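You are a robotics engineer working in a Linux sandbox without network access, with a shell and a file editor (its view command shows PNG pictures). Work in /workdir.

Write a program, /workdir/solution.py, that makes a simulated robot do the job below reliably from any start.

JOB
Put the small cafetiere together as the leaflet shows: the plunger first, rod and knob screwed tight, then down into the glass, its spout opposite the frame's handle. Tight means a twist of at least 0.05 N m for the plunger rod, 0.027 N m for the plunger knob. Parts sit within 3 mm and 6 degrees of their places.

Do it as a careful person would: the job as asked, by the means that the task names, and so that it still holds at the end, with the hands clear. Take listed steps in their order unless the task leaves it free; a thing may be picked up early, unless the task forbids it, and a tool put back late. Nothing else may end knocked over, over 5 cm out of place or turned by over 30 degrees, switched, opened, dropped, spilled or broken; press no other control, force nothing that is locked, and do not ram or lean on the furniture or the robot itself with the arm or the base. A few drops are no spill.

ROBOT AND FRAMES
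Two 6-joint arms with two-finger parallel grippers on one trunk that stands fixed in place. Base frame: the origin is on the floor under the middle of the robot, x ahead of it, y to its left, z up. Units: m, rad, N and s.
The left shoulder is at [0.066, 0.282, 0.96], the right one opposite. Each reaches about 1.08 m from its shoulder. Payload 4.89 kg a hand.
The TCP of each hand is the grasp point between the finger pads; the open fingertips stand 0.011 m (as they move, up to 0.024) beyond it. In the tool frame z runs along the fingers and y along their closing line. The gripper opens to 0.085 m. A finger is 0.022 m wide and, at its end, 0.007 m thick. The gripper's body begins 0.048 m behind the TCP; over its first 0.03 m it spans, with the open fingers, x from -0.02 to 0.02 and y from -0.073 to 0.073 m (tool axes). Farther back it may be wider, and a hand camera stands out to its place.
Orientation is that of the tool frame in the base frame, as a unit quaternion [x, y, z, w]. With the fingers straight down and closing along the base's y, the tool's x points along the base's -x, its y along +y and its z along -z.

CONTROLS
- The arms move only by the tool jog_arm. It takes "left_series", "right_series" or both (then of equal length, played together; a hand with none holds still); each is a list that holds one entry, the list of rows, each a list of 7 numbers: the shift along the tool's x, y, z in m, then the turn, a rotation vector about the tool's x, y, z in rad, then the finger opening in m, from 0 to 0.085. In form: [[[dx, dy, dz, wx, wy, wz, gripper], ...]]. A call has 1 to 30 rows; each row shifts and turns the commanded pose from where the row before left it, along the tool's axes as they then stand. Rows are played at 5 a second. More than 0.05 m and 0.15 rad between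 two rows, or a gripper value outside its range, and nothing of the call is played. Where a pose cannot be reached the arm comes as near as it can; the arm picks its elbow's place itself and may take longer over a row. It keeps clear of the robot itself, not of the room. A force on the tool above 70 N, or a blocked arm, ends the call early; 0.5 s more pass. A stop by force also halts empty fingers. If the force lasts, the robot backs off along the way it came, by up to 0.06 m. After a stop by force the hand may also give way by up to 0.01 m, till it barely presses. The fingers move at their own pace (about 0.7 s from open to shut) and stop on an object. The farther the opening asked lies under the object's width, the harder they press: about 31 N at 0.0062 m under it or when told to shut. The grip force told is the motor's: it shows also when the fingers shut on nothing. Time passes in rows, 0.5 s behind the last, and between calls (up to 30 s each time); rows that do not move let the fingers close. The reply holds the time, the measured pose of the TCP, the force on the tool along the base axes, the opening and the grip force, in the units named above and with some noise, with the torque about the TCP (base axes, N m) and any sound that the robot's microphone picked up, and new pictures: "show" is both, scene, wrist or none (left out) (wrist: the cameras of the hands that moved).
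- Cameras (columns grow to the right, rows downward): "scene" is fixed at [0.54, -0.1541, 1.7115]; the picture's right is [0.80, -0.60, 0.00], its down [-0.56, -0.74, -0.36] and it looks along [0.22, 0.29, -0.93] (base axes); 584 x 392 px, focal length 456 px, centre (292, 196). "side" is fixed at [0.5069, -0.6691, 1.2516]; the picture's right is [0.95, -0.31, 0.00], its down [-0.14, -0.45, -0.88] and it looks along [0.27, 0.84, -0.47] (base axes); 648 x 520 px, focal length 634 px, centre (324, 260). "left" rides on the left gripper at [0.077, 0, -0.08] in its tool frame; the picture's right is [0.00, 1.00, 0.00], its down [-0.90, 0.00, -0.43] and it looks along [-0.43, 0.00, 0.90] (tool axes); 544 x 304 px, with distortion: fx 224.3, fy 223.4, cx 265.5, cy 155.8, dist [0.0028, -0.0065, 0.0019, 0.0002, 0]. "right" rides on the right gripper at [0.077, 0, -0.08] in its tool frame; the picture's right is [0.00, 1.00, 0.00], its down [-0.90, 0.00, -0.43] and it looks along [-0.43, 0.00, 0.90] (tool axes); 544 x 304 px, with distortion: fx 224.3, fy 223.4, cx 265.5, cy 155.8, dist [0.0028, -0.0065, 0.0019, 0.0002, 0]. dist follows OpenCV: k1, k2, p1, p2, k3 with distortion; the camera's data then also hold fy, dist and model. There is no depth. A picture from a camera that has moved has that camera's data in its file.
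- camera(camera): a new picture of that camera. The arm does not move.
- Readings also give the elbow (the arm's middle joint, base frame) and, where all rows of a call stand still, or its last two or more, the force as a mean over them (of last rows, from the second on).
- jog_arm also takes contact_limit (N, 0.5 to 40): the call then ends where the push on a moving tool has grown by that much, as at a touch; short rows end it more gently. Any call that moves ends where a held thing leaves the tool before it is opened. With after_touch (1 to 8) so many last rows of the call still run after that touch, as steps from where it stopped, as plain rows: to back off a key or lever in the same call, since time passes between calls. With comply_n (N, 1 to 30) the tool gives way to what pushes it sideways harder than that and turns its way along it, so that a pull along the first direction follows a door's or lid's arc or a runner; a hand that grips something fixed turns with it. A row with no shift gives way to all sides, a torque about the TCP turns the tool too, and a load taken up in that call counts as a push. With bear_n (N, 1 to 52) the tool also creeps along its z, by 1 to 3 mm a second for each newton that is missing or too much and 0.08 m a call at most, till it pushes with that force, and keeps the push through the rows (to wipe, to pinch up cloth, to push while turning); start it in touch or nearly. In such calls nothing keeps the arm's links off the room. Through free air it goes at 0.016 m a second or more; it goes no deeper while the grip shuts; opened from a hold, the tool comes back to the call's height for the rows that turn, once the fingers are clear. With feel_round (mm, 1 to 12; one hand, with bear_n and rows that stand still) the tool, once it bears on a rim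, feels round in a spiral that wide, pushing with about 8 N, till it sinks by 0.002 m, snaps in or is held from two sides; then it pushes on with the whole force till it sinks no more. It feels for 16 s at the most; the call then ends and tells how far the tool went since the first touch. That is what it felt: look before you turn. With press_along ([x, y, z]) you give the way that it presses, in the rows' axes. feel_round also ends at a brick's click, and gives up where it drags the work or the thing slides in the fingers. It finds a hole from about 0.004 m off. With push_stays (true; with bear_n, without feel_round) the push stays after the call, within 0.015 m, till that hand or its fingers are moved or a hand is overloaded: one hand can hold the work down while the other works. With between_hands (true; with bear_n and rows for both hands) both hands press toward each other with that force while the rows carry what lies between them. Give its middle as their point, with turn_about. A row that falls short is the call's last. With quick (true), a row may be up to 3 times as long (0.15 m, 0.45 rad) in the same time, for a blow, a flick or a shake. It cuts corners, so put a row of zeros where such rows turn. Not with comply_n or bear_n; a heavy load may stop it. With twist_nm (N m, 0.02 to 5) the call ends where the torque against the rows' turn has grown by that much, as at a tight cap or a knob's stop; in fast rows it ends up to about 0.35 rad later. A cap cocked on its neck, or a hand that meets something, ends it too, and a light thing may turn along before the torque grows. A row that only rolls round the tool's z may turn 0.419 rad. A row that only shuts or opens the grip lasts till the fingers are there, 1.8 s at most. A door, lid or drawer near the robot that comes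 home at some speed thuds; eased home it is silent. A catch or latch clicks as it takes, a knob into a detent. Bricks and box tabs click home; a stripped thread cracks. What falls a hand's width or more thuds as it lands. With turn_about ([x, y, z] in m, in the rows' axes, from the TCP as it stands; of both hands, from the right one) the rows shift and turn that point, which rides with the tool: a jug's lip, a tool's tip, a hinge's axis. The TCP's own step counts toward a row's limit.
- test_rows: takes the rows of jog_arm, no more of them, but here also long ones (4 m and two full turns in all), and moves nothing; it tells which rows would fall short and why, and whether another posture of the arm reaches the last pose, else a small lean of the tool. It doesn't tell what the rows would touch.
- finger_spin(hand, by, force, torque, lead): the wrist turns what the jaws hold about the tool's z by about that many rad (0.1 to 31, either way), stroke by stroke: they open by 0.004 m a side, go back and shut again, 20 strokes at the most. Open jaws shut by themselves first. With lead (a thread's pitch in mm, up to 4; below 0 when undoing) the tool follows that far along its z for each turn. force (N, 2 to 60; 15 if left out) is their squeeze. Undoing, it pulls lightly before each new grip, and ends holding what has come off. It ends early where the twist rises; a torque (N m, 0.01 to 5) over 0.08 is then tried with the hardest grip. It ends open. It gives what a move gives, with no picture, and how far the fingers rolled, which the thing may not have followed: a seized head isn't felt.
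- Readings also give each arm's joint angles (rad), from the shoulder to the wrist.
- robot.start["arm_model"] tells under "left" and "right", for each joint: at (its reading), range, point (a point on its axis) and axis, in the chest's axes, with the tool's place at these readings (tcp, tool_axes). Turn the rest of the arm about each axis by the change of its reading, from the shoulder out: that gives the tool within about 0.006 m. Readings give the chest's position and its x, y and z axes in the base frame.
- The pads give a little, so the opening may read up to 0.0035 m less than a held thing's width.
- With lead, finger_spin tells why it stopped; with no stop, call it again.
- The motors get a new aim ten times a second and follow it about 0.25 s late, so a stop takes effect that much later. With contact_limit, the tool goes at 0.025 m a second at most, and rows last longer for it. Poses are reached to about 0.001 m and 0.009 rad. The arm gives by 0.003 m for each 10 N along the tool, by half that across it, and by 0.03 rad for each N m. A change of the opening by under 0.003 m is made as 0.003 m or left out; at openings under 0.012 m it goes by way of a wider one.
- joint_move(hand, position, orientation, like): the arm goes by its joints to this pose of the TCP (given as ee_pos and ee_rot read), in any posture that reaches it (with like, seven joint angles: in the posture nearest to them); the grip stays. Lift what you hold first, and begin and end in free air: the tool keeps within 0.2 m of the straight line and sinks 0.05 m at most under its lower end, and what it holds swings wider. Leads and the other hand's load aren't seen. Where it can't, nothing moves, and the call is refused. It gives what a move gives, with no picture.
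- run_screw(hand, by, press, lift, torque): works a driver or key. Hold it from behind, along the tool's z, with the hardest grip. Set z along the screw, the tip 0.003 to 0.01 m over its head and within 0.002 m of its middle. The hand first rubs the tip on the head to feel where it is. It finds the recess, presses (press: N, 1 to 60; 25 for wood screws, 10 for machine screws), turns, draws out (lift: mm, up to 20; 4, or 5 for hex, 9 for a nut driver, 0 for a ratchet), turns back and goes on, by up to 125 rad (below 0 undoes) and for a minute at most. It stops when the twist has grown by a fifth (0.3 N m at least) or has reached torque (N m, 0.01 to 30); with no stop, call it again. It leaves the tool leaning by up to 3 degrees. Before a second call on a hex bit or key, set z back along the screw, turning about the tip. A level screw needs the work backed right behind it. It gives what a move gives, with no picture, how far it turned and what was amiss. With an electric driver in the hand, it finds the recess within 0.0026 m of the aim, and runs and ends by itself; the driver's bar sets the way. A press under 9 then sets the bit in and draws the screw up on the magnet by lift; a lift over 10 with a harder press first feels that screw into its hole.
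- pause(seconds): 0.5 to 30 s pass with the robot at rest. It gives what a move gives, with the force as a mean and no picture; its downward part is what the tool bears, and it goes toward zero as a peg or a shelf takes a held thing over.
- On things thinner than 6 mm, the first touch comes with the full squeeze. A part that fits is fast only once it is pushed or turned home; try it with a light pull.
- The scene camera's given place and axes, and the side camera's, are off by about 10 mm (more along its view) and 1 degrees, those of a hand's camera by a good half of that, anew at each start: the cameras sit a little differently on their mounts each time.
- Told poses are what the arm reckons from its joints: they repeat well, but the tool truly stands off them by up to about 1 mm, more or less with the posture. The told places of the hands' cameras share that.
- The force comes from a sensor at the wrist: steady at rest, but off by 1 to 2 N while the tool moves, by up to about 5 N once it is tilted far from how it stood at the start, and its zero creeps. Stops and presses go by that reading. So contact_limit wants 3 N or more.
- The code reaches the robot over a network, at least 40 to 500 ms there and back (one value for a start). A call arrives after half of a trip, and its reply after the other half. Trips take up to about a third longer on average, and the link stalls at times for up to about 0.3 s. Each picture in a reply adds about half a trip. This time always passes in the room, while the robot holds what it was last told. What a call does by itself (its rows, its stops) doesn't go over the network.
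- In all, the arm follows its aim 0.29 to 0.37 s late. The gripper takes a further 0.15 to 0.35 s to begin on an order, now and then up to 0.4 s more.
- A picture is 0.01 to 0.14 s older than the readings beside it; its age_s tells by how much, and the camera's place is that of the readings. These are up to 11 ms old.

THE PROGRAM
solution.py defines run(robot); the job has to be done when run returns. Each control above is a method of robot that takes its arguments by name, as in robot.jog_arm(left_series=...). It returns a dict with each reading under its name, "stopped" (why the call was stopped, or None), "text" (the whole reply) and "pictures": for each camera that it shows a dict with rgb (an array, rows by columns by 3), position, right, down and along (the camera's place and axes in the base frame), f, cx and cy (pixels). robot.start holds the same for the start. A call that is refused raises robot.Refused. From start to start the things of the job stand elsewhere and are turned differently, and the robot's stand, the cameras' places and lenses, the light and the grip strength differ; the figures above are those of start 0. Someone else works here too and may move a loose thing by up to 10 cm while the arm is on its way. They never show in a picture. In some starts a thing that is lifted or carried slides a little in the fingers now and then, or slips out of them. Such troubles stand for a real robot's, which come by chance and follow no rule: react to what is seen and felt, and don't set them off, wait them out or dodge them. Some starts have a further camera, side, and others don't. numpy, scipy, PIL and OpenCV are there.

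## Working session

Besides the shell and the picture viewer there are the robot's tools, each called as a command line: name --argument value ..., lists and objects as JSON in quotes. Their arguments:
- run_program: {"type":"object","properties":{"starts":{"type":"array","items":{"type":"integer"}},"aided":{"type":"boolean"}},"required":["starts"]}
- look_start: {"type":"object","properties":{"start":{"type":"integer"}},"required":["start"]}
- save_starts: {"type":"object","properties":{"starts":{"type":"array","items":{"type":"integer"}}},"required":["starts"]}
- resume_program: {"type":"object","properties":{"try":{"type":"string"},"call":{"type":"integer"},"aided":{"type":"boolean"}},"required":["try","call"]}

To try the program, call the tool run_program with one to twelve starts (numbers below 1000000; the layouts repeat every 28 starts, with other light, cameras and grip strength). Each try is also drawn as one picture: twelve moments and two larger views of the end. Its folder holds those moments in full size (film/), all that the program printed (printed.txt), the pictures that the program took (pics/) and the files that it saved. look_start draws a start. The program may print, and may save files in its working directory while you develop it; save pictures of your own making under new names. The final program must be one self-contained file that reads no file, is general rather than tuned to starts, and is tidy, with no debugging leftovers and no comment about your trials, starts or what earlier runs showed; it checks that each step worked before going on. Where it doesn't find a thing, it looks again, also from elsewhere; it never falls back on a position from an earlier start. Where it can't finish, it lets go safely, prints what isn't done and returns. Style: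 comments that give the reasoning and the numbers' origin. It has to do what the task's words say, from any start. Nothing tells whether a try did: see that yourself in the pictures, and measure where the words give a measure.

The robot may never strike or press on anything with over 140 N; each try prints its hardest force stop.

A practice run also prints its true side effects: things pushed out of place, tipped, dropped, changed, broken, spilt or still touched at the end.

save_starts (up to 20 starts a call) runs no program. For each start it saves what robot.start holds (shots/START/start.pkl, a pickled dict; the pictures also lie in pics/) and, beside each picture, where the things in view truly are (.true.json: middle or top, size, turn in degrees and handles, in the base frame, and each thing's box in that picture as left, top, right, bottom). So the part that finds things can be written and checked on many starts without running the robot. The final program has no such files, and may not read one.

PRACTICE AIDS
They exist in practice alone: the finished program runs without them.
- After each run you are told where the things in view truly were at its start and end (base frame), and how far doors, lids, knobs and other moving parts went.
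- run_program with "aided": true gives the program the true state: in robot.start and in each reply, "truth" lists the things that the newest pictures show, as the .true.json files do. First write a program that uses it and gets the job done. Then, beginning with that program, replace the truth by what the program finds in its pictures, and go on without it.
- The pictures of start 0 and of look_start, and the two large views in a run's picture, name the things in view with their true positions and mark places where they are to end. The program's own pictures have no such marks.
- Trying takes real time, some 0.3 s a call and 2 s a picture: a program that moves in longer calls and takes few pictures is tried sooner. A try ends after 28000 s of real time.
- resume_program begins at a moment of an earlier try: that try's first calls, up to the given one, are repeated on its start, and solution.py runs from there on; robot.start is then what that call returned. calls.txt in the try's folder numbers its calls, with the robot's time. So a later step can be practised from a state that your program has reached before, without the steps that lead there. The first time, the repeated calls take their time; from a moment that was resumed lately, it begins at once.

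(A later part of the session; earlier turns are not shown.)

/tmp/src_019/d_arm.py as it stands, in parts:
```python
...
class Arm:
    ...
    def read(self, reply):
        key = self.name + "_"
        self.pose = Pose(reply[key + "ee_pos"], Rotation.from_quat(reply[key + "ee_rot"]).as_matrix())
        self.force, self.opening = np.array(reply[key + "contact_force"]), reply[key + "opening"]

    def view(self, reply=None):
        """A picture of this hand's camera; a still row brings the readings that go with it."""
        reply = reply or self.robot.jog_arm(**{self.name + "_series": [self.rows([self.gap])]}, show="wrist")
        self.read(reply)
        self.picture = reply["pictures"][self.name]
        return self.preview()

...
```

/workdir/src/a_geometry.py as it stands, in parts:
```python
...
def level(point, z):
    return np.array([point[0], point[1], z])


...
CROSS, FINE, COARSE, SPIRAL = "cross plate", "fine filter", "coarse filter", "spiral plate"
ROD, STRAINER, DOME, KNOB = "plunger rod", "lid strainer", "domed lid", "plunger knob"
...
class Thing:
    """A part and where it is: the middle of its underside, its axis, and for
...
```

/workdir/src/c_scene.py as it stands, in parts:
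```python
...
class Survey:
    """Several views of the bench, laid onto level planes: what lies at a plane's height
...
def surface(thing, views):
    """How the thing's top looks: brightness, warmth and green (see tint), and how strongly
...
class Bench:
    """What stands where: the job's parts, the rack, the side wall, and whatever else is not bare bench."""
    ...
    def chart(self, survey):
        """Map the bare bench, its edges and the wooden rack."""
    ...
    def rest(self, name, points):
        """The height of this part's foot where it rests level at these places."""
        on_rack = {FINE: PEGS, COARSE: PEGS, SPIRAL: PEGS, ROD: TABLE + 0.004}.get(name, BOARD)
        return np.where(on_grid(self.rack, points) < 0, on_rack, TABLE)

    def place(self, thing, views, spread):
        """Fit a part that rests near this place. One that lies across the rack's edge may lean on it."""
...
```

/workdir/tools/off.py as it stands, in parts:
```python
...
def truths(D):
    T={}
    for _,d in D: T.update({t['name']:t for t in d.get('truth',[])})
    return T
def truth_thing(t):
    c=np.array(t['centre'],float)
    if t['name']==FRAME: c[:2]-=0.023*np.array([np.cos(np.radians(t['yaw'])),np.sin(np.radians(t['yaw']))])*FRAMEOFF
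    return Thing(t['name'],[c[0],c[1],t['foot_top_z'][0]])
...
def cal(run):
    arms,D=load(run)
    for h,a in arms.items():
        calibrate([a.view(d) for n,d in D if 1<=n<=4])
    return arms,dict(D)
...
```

```bash
cd /workdir && export OMP_NUM_THREADS=1 && cat > dev/x8.py <<'E'
exec(open('/workdir/tools/off.py').read())
from multiprocessing import Pool
N=(CROSS,FINE,COARSE,SPIRAL,STRAINER,DOME,KNOB)
def one(r):
    arms,D=cal(r); V=[arms[h].view(D[n]) for h in arms for n in (1,2,3,4)]; T=truths([(n,D[n]) for n in range(5)]); o={}
    S=Survey(V); B=Bench(); B.chart(S)
    for n in N:
        t=truth_thing(T[n]); f=B.place(Thing(n,level(t.foot,float(B.rest(n,t.foot)))),V,.006); o[n]=(f.support,*(surface(f,V) or [np.nan]*4))
        if r.endswith('33') and n==DOME: print(f.foot,f.axis,t.foot,np.array(o[n]))
    return o
if __name__=='__main__':
    O=Pool(2).map(one,sorted(glob.glob('runs/01[5689]_start*')),1)
    for n in N:
        A=np.sort(np.array([o[n] for o in O]),axis=0); print(f'{n:14s}',*[f'{k} {A[:2,i]}..{A[-2:,i]}' for i,k in enumerate(('s','b','w','g','4'))])
E
python dev/x8.py
```

```text
[ 0.86 -0.17  0.75] [ 0.25 -0.09  0.96] [ 0.86 -0.17  0.74] [ 0.46  0.11  0.15 -0.    0.21]
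cross plate    s [0.34 0.37]..[0.58 0.6 ] b [-0.25 -0.22]..[-0.01  0.05] w [-0.02 -0.01]..[0.06 0.09] g [-0.01 -0.01]..[0.   0.01] 4 [0.34 0.43]..[0.82 0.84]
fine filter    s [0.5  0.51]..[0.71 0.74] b [-0.31 -0.28]..[0.14 0.15] w [0.94 0.98]..[1.15 1.15] g [0.25 0.25]..[0.29 0.29] 4 [0.02 0.04]..[0.3  0.35]
coarse filter  s [0.44 0.46]..[0.76 0.78] b [-0.83 -0.82]..[-0.39 -0.35] w [0.04 0.06]..[0.24 0.26] g [-0.01 -0.01]..[-0.01 -0.  ] 4 [0.05 0.05]..[0.33 0.38]
spiral plate   s [0.39 0.4 ]..[0.61 0.62] b [-0.38 -0.34]..[-0.04 -0.01] w [0.21 0.22]..[0.39 0.41] g [0. 0.]..[0.01 0.01] 4 [0.02 0.02]..[0.1  0.11]
lid strainer   s [0.31 0.33]..[0.57 0.59] b [-1.   -0.97]..[-0.49 -0.45] w [0.02 0.03]..[0.15 0.17] g [-0.02 -0.02]..[0. 0.] 4 [0.04 0.05]..[0.25 0.32]
domed lid      s [0.34 0.37]..[0.64 0.66] b [-0.19 -0.16]..[0.2  0.34] w [0.14 0.15]..[0.32 0.35] g [-0.02 -0.02]..[-0.  0.] 4 [0.01 0.02]..[0.21 0.21]
plunger knob   s [0.44 0.45]..[0.76 0.8 ] b [-1.08 -1.05]..[-0.68 -0.65] w [0.03 0.05]..[0.18 0.25] g [-0.02 -0.02]..[-0.01 -0.  ] 4 [0.01 0.01]..[0.18 0.22]
```

```bash
cd /workdir && ls && wc -l src/*.py
```

```text
__pycache__
dev
pics
runs
shots
solution.py
src
start0
tools
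view
  260 src/a_geometry.py
  191 src/b_vision.py
  268 src/c_scene.py
  226 src/d_arm.py
  175 src/e_plan.py
  568 src/f_job.py
 1688 total
```

```bash
cd /workdir && cat src/a_geometry.py src/b_vision.py
```

```text
"""Put the small cafetiere together as its leaflet shows.

The leaflet's order: cross plate, fine filter, coarse filter, spiral plate, rod
(screwed tight), lid strainer, domed lid, knob (screwed tight); the plunger down
into the glass; the glass into the frame, its spout opposite the handle.

Only the two hand cameras are used. Every part is a solid of revolution, so one
routine finds them all: it draws the part's outline into the pictures and slides
it onto the edges there. Lengths are in m, angles in rad, forces in N.
"""
import copy
import functools
import itertools

import cv2
import numpy as np
from scipy import ndimage
from scipy.spatial.transform import Rotation

UP = np.array([0.0, 0.0, 1.0])
TABLE = 0.740                  # height of the bench top
BOARD = TABLE + 0.018          # the drying rack's board
PEGS = TABLE + 0.028           # underside of a disc on one of the rack's pegs


class Trouble(Exception):
    """A step did not work; the text says what was seen or felt."""


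def turn(vector):
    return Rotation.from_rotvec(vector).as_matrix()


def rotvec(matrix):
    return Rotation.from_matrix(matrix).as_rotvec()


def wrap(angle):
    return (angle + np.pi) % (2 * np.pi) - np.pi


def unit(vector):
    return vector / np.linalg.norm(vector, axis=-1, keepdims=True)


def tipped(axis):
    """The shortest rotation that takes the vertical to this axis."""
    side = np.cross(UP, axis)
    return turn(side / max(np.linalg.norm(side), 1e-9) * np.arccos(np.clip(axis[2], -1, 1)))


def level(point, z):
    return np.array([point[0], point[1], z])


def apart(a, b):
    """Distance between two points as seen from above."""
    return float(np.hypot(a[0] - b[0], a[1] - b[1]))


# ---------------------------------------------------------------- the parts

class Shape:
    """A solid of revolution, given in mm as measured in close-up pictures.

    profile: (radius, height) from the foot to the top. rings: further circles
    that show from above. hollow: one sees through it, so nothing is hidden.
    sunk: how deep it stands in a hole, out of sight.
    """

    def __init__(self, profile, rings=(), hollow=False, sunk=0):
        self.profile = np.array([(0, profile[0][1]), *profile, (0, profile[-1][1])]) / 1000
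        self.rings = np.array(rings).reshape(-1, 2) / 1000
        self.hollow, self.sunk = hollow, sunk / 1000
        self.radius, self.height = self.profile.max(axis=0)

    def outline(self, eye, step):
        """Points and tangents of the edges that show from eye (all in the part's frame)."""
        far, bearing = np.hypot(eye[0], eye[1]), np.arctan2(eye[1], eye[0])
        points, tangents = [], []

        def circle(r, z):
            a = np.linspace(0, 2 * np.pi, max(12, int(2 * np.pi * r / step)), endpoint=False)
            c, s = np.cos(a + bearing), np.sin(a + bearing)
            return np.cos(a), np.c_[r * c, r * s, z + 0 * a], np.c_[-s, c, 0 * a]

        for before, (r, z), after in zip(self.profile, self.profile[1:], self.profile[2:]):
            low, high = unit((r, z) - before), unit(after - (r, z))
            cos, p, t = circle(r, z)
            faces = [d[1] * (far * cos - r) - d[0] * (eye[2] - z) > 0 for d in (low, high)]
            sharp, ridge = low @ high < 0.7, low[0] * high[1] - low[1] * high[0] > 0
            # A circle shows where it is the silhouette, or a sharp corner between two faces in view.
            keep = (ridge & (faces[0] ^ faces[1])) | (sharp & (faces[0] & faces[1] | self.hollow))
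            points.append(p[keep]), tangents.append(t[keep])
        for r, z in self.rings:
            _, p, t = circle(r, z)
            points.append(p), tangents.append(t)
        # Where the line of sight grazes a cylinder or cone, its side shows as a straight edge. That tells
        # nothing about the distance, so close up it gets few points, lest it outvote the circles.
        for (r0, z0), (r1, z1) in zip(self.profile, self.profile[1:]):
            count = round(np.hypot(r1 - r0, z1 - z0) / max(step, 0.005))
            cos = (r0 + (r1 - r0) * (eye[2] - z0) / (z1 - z0)) / max(far, 1e-6) if z1 > z0 else 2
            if count and abs(cos) < 1:
                for a in bearing + np.arccos(cos) * np.array([1, -1]):
                    ends = np.array([[r * np.cos(a), r * np.sin(a), z] for r, z in ((r0, z0), (r1, z1))])
                    along = ends[1] - ends[0]
                    points.append(ends[0] + (np.arange(count)[:, None] + 0.5) / count * along)
                    tangents.append(np.tile(unit(along), (count, 1)))
        points, tangents = np.vstack(points), np.vstack(tangents)
        if self.hollow:
            return points, tangents
        rays = points[:, None] + unit(eye - points)[:, None] * np.geomspace(0.001, 0.06, 14)[:, None]
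        wall = np.interp(rays[..., 2], self.profile[:, 1], self.profile[:, 0], left=0, right=0)
        seen = (np.hypot(rays[..., 0], rays[..., 1]) > wall - 0.0004).all(axis=1) & (points[:, 2] >= self.sunk)
        return points[seen], tangents[seen]

    def carrying(self, part, z):
        """The shape of this one with a part slid onto it, the part's foot at height z."""
        own = self.profile[1:-1]
        cuts = [(np.interp(h, own[:, 1], own[:, 0]), h) for h in (z - 1e-5, z + part.height + 1e-5)]
        above = [cuts[1], *own[own[:, 1] > cuts[1][1]]] if cuts[1][1] < self.height else []
        profile = [*own[own[:, 1] < cuts[0][1]], cuts[0], *(part.profile[1:-1] + (0, z)), *above]
        return Shape(np.array(profile) * 1000, np.vstack([self.rings, part.rings + (0, z)]) * 1000)

    def skin(self):
        """Points on the surface, for clearance checks and for masking it in a picture."""
        length = np.r_[0, np.cumsum(np.linalg.norm(np.diff(self.profile, axis=0), axis=1))]
        at = np.union1d(length, np.arange(0, length[-1], 0.01))
        r, z = (np.r_[np.interp(at, length, column), ring][:, None] for column, ring in zip(self.profile.T, self.rings.T))
        a = np.linspace(0, 2 * np.pi, 20, endpoint=False)
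        return np.stack([r * np.cos(a), r * np.sin(a), z + 0 * a], -1).reshape(-1, 3)


CROSS, FINE, COARSE, SPIRAL = "cross plate", "fine filter", "coarse filter", "spiral plate"
ROD, STRAINER, DOME, KNOB = "plunger rod", "lid strainer", "domed lid", "plunger knob"
GLASS, FRAME = "cafetiere glass", "cafetiere frame"
LEANERS = (CROSS, STRAINER, DOME)       # flat and loose, so they may lie against the rack's edge
SHAPES = {
    CROSS: Shape([(29.5, 0), (29.5, 6), (2.5, 6), (2.5, 27)], rings=[(26, 6)]),
    FINE: Shape([(29.5, 0), (29.5, 3)]),
    COARSE: Shape([(29.5, 0), (29.5, 3)]),
    SPIRAL: Shape([(29.5, 0), (29.5, 6)], rings=[(26, 6)]),
    ROD: Shape([(6.5, 0), (6.5, 17), (3, 17), (3, 139), (2.2, 139), (2.2, 149)], sunk=14),
    STRAINER: Shape([(28.5, 0), (28.5, 12), (34.5, 12), (34.5, 13.7), (9.7, 15), (9.7, 25)], rings=[(3, 25)]),
    DOME: Shape([(35.5, 0), (35.5, 2.5), (24, 9), (11.5, 13.2), (11.5, 23)], rings=[(3, 23)]),
    KNOB: Shape([(8, 0), (12.5, 6), (12.5, 15), (9, 21), (4, 23)]),
    GLASS: Shape([(34, 0), (34, 130)], hollow=True),
    FRAME: Shape([(38, 90)], rings=[(35.5, 90), (34.5, 7)], hollow=True),      # its sides mirror the bench
}
# The frame's handle is a tube; its middle runs through these points (radius, height).
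HANDLE = np.array([(46, 82.5), (62, 82.5), (71, 79), (76, 70), (74, 31), (71, 24), (63, 19.5), (46, 15)]) / 1000
HANDLE_RADIUS = 0.0055

# Height of each part's foot in the finished plunger, which stands on its cross plate.
SEATS = {FINE: 0.006, COARSE: 0.009, SPIRAL: 0.012, ROD: 0.018, STRAINER: 0.0335, DOME: 0.0485, KNOB: 0.1575}
# The glass with the plunger in it: the lid lies on its rim, the knob stands just over the lid.
LID = 0.1325
FILLED = SHAPES[GLASS].carrying(SHAPES[DOME], LID).carrying(SHAPES[KNOB], 0.1625)
GLASS_FLOOR = 0.004            # what the plunger stands on in the glass
FRAME_FLOOR = 0.008            # what the glass stands on in the frame


def built(parts):
    """The shape of the cross plate with these parts on it."""
    return functools.reduce(lambda stack, part: stack.carrying(SHAPES[part], SEATS[part]), parts, SHAPES[CROSS])


class Thing:
    """A part and where it is: the middle of its underside, its axis, and for
    the glass and the frame the bearing of spout or handle."""

    def __init__(self, name, foot, axis=UP, bearing=None, shape=None):
        self.name, self.shape = name, shape or SHAPES[name]
        self.foot, self.axis, self.bearing = np.array(foot, float), np.array(axis, float), bearing
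        self.support = 0.0     # share of its outline that was found in the pictures

    def moved(self, foot, axis=None):
        return Thing(self.name, foot, self.axis if axis is None else axis, self.bearing, self.shape)

    def facing(self, bearing):
        return Thing(self.name, self.foot, self.axis, bearing, self.shape)

    def twisted(self, twist):
        bearing = None if self.bearing is None else self.bearing + twist[5]
        return Thing(self.name, self.foot + twist[:3], turn(twist[3:]) @ self.axis, bearing, self.shape)

    @property
    def handled(self):
        """Is this the frame, with its handle's bearing known?"""
        return self.name == FRAME and self.bearing is not None

    def handle(self, eye):
        """Points and tangents of the handle's two edges as they show from eye."""
        line = np.vstack([np.linspace(a, b, 1 + int(np.linalg.norm(b - a) / 0.003), endpoint=False)
                          for a, b in zip(HANDLE, HANDLE[1:])])
        line = self.foot + line @ [[np.cos(self.bearing), np.sin(self.bearing), 0], UP]
        tangents = unit(np.gradient(line, axis=0))
        sides = np.cross(tangents, unit(eye - line))
        clear = np.linalg.norm(sides, axis=1) > 0.4        # a piece that points at the eye has no edges of its own
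        return np.vstack([(line + k * HANDLE_RADIUS * unit(sides))[clear] for k in (1, -1)]), np.tile(tangents[clear], (2, 1))

    @property
    def top(self):
        return self.foot[2] + self.shape.height

    def columns(self):
        """Upright cylinders (x, y, radius, top) that enclose it."""
        profile = self.shape.profile
        steps = [(r, z) for r, z in profile[1:-1] if not ((profile[:, 0] >= r) & (profile[:, 1] > z)).any()]
        lean = np.hypot(*self.axis[:2])
        columns = [(*(self.foot + z * self.axis)[:2], r, self.foot[2] + z + r * lean) for r, z in steps]
        if self.handled:               # its feet reach out 0.048, its handle 0.084
            way = np.array([np.cos(self.bearing), np.sin(self.bearing)])
            columns += [(*self.foot[:2], 0.048, TABLE + 0.015)]
            columns += [(*(self.foot[:2] + r * way), 0.010, self.top) for r in (0.046, 0.06, 0.075)]
        return columns

    def world(self, points):
        return self.foot + np.asarray(points) @ tipped(self.axis).T


# ---------------------------------------------------------------- the gripper

def fingertip(opening):
    """How far the fingertips stand beyond the TCP: 0.011 when open, up to 0.024 as the
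    fingers swing shut on their links, which are 0.0575 long."""
    return float(np.sqrt(0.0575 ** 2 - (opening / 2 - 0.00565) ** 2) - 0.0331)


def pad_edges(opening):
    """Points and tangents (tool frame) of the edges of both finger pads that the hand's camera sees."""
    near, far = 0.00905, -0.01045      # the pad's two sides; these sizes were measured in the hands' pictures
    y0, y1, z1 = opening / 2, opening / 2 + 0.00817, fingertip(opening)
    z0 = z1 - 0.0351
    lines = [((near, y0, z1), (near, y1, z1), 5), ((near, y0, z1), (far, y0, z1), 8), ((far, y0, z1), (far, y0, z0), 14),
             ((near, y1, z1), (near, y1, z0), 8), ((near, y0 + 0.002, z0), (near, y1, z0), 4)]
    points = np.vstack([np.linspace(a, b, n + 4)[2:-2] for a, b, n in lines])
    tangents = np.vstack([np.tile(unit(np.subtract(b, a)), (n, 1)) for a, b, n in lines])
    return tuple(np.vstack([a, a * (1, -1, 1)]) for a in (points, tangents))


def gripper_blocks(opening):
    """The hand as tapering blocks, each by its 8 corners in the tool frame; the fingers come first.
    The sizes are the robot's data, completed from pictures of the hand."""
    gap, tip = opening / 2, fingertip(opening)
    knuckle = np.interp(opening, [0, 0.06, 0.085], [0.063, 0.072, 0.078])

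    def block(*ends):
        return np.array([[[(x, y, z) for y in ys] for x in xs] for z, xs, ys in ends])

    pad, wide = (-0.011, 0.011), (-0.02, 0.02)
    finger = [block((tip, pad, (gap, gap + 0.007)), (tip - 0.006, pad, (gap, gap + 0.007))),
              block((tip - 0.006, pad, (gap, gap + 0.014)), (tip - 0.038, pad, (gap, gap + 0.015))),
              block((tip - 0.038, (-0.018, 0.018), (gap, gap + 0.026)), (-0.055, wide, (0.012, knuckle)))]
    boxes = [(-0.048, -0.055, wide, (-0.04, 0.04)), (-0.055, -0.095, wide, (-knuckle, knuckle)),
             (-0.095, -0.19, (-0.038, 0.038), (-0.038, 0.038)),
             (-0.085, -0.125, (0.04, 0.10), (-0.015, 0.015)),           # camera and its bracket
             (-0.085, -0.125, (-0.058, -0.032), (-0.018, 0.018))]       # box on the other side
    return (finger + [b * (1, -1, 1) for b in finger]
            + [block((z0, xs, ys), (z1, xs, ys)) for z0, z1, xs, ys in boxes])


# ---------------------------------------------------------------- pictures

class View:
    """One picture of an arm's camera. mount is that camera's error (shift and turn along
    its own axes); all its views share the array, so a calibration corrects them all."""

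    def __init__(self, picture, arm):
        self.mount, self.tcp, self.tool, self.opening = arm.mount, arm.pose.tcp, arm.pose.tool, arm.opening
        self.told_eye, self.told_axes = arm.pose.world(arm.eye), self.tool @ arm.eye_axes
        self.focal = np.array([picture["f"], picture["fy"]])
        self.centre = np.array([picture["cx"], picture["cy"]])
        self.dist = picture["dist"]
        self.rgb = cv2.GaussianBlur(picture["rgb"].astype(np.float32), (0, 0), 0.6)
        self.gx, self.gy = (cv2.Scharr(self.rgb, cv2.CV_32F, *d, scale=1 / 32) for d in ((1, 0), (0, 1)))
        self.slope = np.sqrt((self.gx ** 2 + self.gy ** 2).mean(axis=2))
        self.noise = max(float(np.median(self.slope)), 0.4)   # most of a picture is plain bench
        self.bench = None                                     # its colour; see tint
        self.aim()

    def aim(self):
        """Place the camera by the present calibration and mask the fingers."""
        self.eye = self.told_eye + self.told_axes @ self.mount[:3]
        self.axes = self.told_axes @ turn(self.mount[3:])
        self.free = np.zeros(self.slope.shape, np.float32)
        self.free[3:-3, 3:-3] = 1
        for block in gripper_blocks(self.opening)[:6]:
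            self.hide(self.tcp + block.reshape(-1, 3) @ self.tool.T)

    def hide(self, points):
        hull = cv2.convexHull(np.round(self.project(points)).clip(-4000, 4000).astype(np.int32))
        cv2.fillConvexPoly(self.free, hull, 0)
        cv2.polylines(self.free, [hull], True, 0, 6)

    def without(self, points):
        """This view, less what lies behind these points."""
        view = copy.copy(self)
        view.free = self.free.copy()
        view.hide(points)
        return view

    def project(self, points):
        p = (points - self.eye) @ self.axes
        depth = np.maximum(p[..., 2], 1e-3)
        x, y = (p[..., 0] / depth).clip(-3, 3), (p[..., 1] / depth).clip(-3, 3)
        k1, k2, p1, p2, k3 = self.dist
        r2 = np.minimum(x * x + y * y, 2.5)              # the lens model holds only within the picture
        radial = 1 + r2 * (k1 + r2 * (k2 + r2 * k3))
        bent = np.stack([x * radial + 2 * p1 * x * y + p2 * (r2 + 2 * x * x),
                         y * radial + 2 * p2 * x * y + p1 * (r2 + 2 * y * y)], -1)
        return bent * self.focal + self.centre

    @staticmethod
    def sample(image, pixels):
        """Values of an image at pixels (any array of them), zero outside."""
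        grid = (pixels[None] if pixels.ndim == 2 else pixels).astype(np.float32)
        values = cv2.remap(image, grid[..., 0], grid[..., 1], cv2.INTER_LINEAR)
        return values[0] if pixels.ndim == 2 else values

    def colours(self, points):
        """Colours at points in the room, NaN where the picture does not show them."""
        pixels = self.project(points)
        return np.where(self.sample(self.free, pixels)[..., None] > 0.99, self.sample(self.rgb, pixels), np.nan)

    def outline(self, thing):
        """The thing's edge points that this picture shows: room points, pixels and
        edge normals, and the share of the whole outline that they make up."""
        axes = tipped(thing.axis)
        eye = (self.eye - thing.foot) @ axes
        pixel = np.linalg.norm(eye - UP * thing.shape.height / 2) / self.focal[0]
        points, tangents = thing.shape.outline(eye, max(2.5 * pixel, 0.002))
        pieces = [(thing.foot + points @ axes.T, tangents @ axes.T), *([thing.handle(self.eye)] if thing.handled else [])]
        points, pixels, normals = self.trace(*map(np.vstack, zip(*pieces)))
        shown = self.sample(self.free, pixels) > 0.99
        return points[shown], pixels[shown], normals[shown], shown.mean()

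    def share(self, thing, shift):
        """The share of the thing's outline that would show if the hand stood elsewhere by this shift."""
        return self.outline(thing.moved(thing.foot - shift))[3]

    def trace(self, points, tangents):
        pixels = self.project(points)
        return points, pixels, unit(self.project(points + 2e-4 * tangents) - pixels + 1e-9)[:, ::-1] * (1, -1)

    def pads(self):
        points, tangents = pad_edges(self.opening)
        return self.trace(self.tcp + points @ self.tool.T, tangents @ self.tool.T)

    def edge_strength(self, pixels, normals):
        """0 to 1: is there an edge with this normal? A faint edge counts like a bright
        one, or the glass and the grey metal would lose against every highlight."""
        gx, gy = self.sample(self.gx, pixels), self.sample(self.gy, pixels)
        nx, ny = normals[..., :1], normals[..., 1:]
        across = np.sqrt(((gx * nx + gy * ny) ** 2).mean(axis=-1))
        along = np.sqrt(((gy * nx - gx * ny) ** 2).mean(axis=-1))
        clear = np.maximum(across - 1.5 * along - self.noise, 0)
        return clear / (clear + 1.5 * self.noise), across

    def edges(self, outline, reach, strongest=False):
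        """Match an outline to the nearest (or strongest) edges within reach pixels. Gives the room
        points, how their pixels move across the edge with them, the distances and their weights."""
        points, pixels, normals = outline[:3]
        if len(points) < 8:
            return np.zeros((0, 3)), np.zeros((0, 3)), np.zeros(0), np.zeros(0)
        steps = np.arange(-reach - 1, reach + 1.1, 0.5)
        strength, slope = self.edge_strength(pixels[:, None] + steps[:, None] * normals[:, None], normals[:, None])
        left, middle, right = slope[:, :-2], slope[:, 1:-1], slope[:, 2:]
        merit = ((middle > left) & (middle >= right)) * strength[:, 1:-1]
        best = np.arange(len(points)), (merit * (middle if strongest else np.exp(-(steps[1:-1] / reach) ** 2))).argmax(axis=1)
        bend = np.minimum(left[best] - 2 * middle[best] + right[best], -1e-6)
        offsets = steps[1:-1][best[1]] + (0.25 * (left[best] - right[best]) / bend).clip(-0.5, 0.5)
        rates = np.stack([((self.project(points + d) - pixels) * normals).sum(axis=1) / 1e-4
                          for d in 1e-4 * np.eye(3)], axis=1)
        return points, rates, offsets, merit[best]


def twist_rates(points, rates, pivot):
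    """How edge pixels move with a shift and with a turn about the pivot."""
    return np.hstack([rates, np.cross(points - pivot, rates)])


def trust(offsets, weights, reach):
    """Least-squares weights that let stray edges fade out; a good edge lies within about 0.4 pixel."""
    return weights / (1 + (offsets / (0.2 * reach + 0.1)) ** 2) ** 2 / 0.4 ** 2


def fit(thing, views, freedom=None, reaches=(4, 3, 2, 1.5, 1.5)):
    """Slide a thing's outline onto the edges of the views. Each row of freedom is a way in which it may be
    off, and about how far: a shift and a turn about its foot. Without it, it stays on what it rests on."""
    if freedom is None:
        leans = thing.axis[2] < 1 - 1e-6
        freedom = np.diag([0.01, 0.01, 0.002, 0.08, 0.08, 0.1])[[True, True, leans, leans, leans, thing.handled]]
    thing, off = thing.moved(thing.foot), np.zeros(len(freedom))
    for reach in reaches:
        points, rates, offsets, weights = map(np.concatenate, zip(*(v.edges(v.outline(thing), reach) for v in views)))
        if len(points) < 8:
            return thing
        rates = twist_rates(points, rates, thing.foot) @ freedom.T
        weighted = rates.T * trust(offsets, weights, reach)
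        step = np.linalg.solve(weighted @ rates + np.eye(len(off)), weighted @ offsets - off)
        off += step
        thing = thing.twisted(step @ freedom)
    thing.support = float(np.mean(weights * np.exp(-((offsets - rates @ step) / 0.9) ** 2)))
    return thing


def locate(thing, views, spread):
    """Fit the thing within spread of its place, at its height. Ringed parts match their own outline in more
    than one way, so the three likeliest places are all tried; of like fits the nearest is taken."""
    pixel = min(np.linalg.norm(v.eye - thing.foot) / v.focal[0] for v in views)
    count = min(int(spread / (1.3 * pixel)) + 1, 25)
    x, y = np.mgrid[-count:count + 1, -count:count + 1] * spread / count
    shifts, score = np.stack([x, y, 0 * x], -1), np.zeros(x.shape)
    for view in views:
        points, _, normals, _ = view.outline(thing)
        if len(points):
            points, normals = (a[::1 + len(points) // 120] for a in (points, normals))
            pixels = view.project(points + shifts.reshape(-1, 1, 3))
            score += view.edge_strength(pixels, normals[None])[0].sum(axis=1).reshape(x.shape)
    score *= np.hypot(x, y) <= spread
    peaks = (score == ndimage.maximum_filter(score, 3)) & (score > 0.7 * score.max())
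    starts = [0 * UP, *shifts[peaks][np.argsort(-score[peaks])[:3]]]
    fits = [fit(thing.moved(thing.foot + shift), views) for shift in starts]
    return max(fits, key=lambda t: t.support - 10 * apart(t.foot, thing.foot))


def calibrate(views):
    """Correct one camera's mount by the finger pads, whose place in the hand is known. That makes it
    exact where it counts, at the fingers: a few tenths of a mm there, 1 to 2 mm across the bench."""
    mount, line = views[0].mount, np.arange(-0.015, 0.0151, 0.001)
    shifts = np.array(list(itertools.product(line, line, line[::2])))
    score = 0
    for view in views:
        points, _, normals = (a[::2] for a in view.pads())
        pixels = view.project(points - (shifts @ view.told_axes.T)[:, None])
        score = score + view.edge_strength(pixels, normals[None])[0].mean(axis=1)
    mount[:3] += shifts[np.argmax(score)]
    prior = np.diag(1 / np.r_[[0.005] * 3, [0.008] * 3] ** 2)      # the robot's data: about 6 mm, 0.6 degrees
    for reach in (5, 5, 4, 3, 3, 2.5, 2, 2, 2):
        normal, pull = prior.copy(), -prior @ mount
        for view in views:
            view.aim()
            points, rates, offsets, weights = view.edges(view.pads(), reach, strongest=True)
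            twist = twist_rates(points, rates, view.eye)
            rates = -np.hstack([twist[:, :3] @ view.told_axes, twist[:, 3:] @ view.told_axes])
            weighted = rates.T * trust(offsets, weights, 1.5 * reach)
            normal, pull = normal + weighted @ rates, pull + weighted @ offsets
        mount += np.linalg.solve(normal, pull)
    for view in views:
        view.aim()
```

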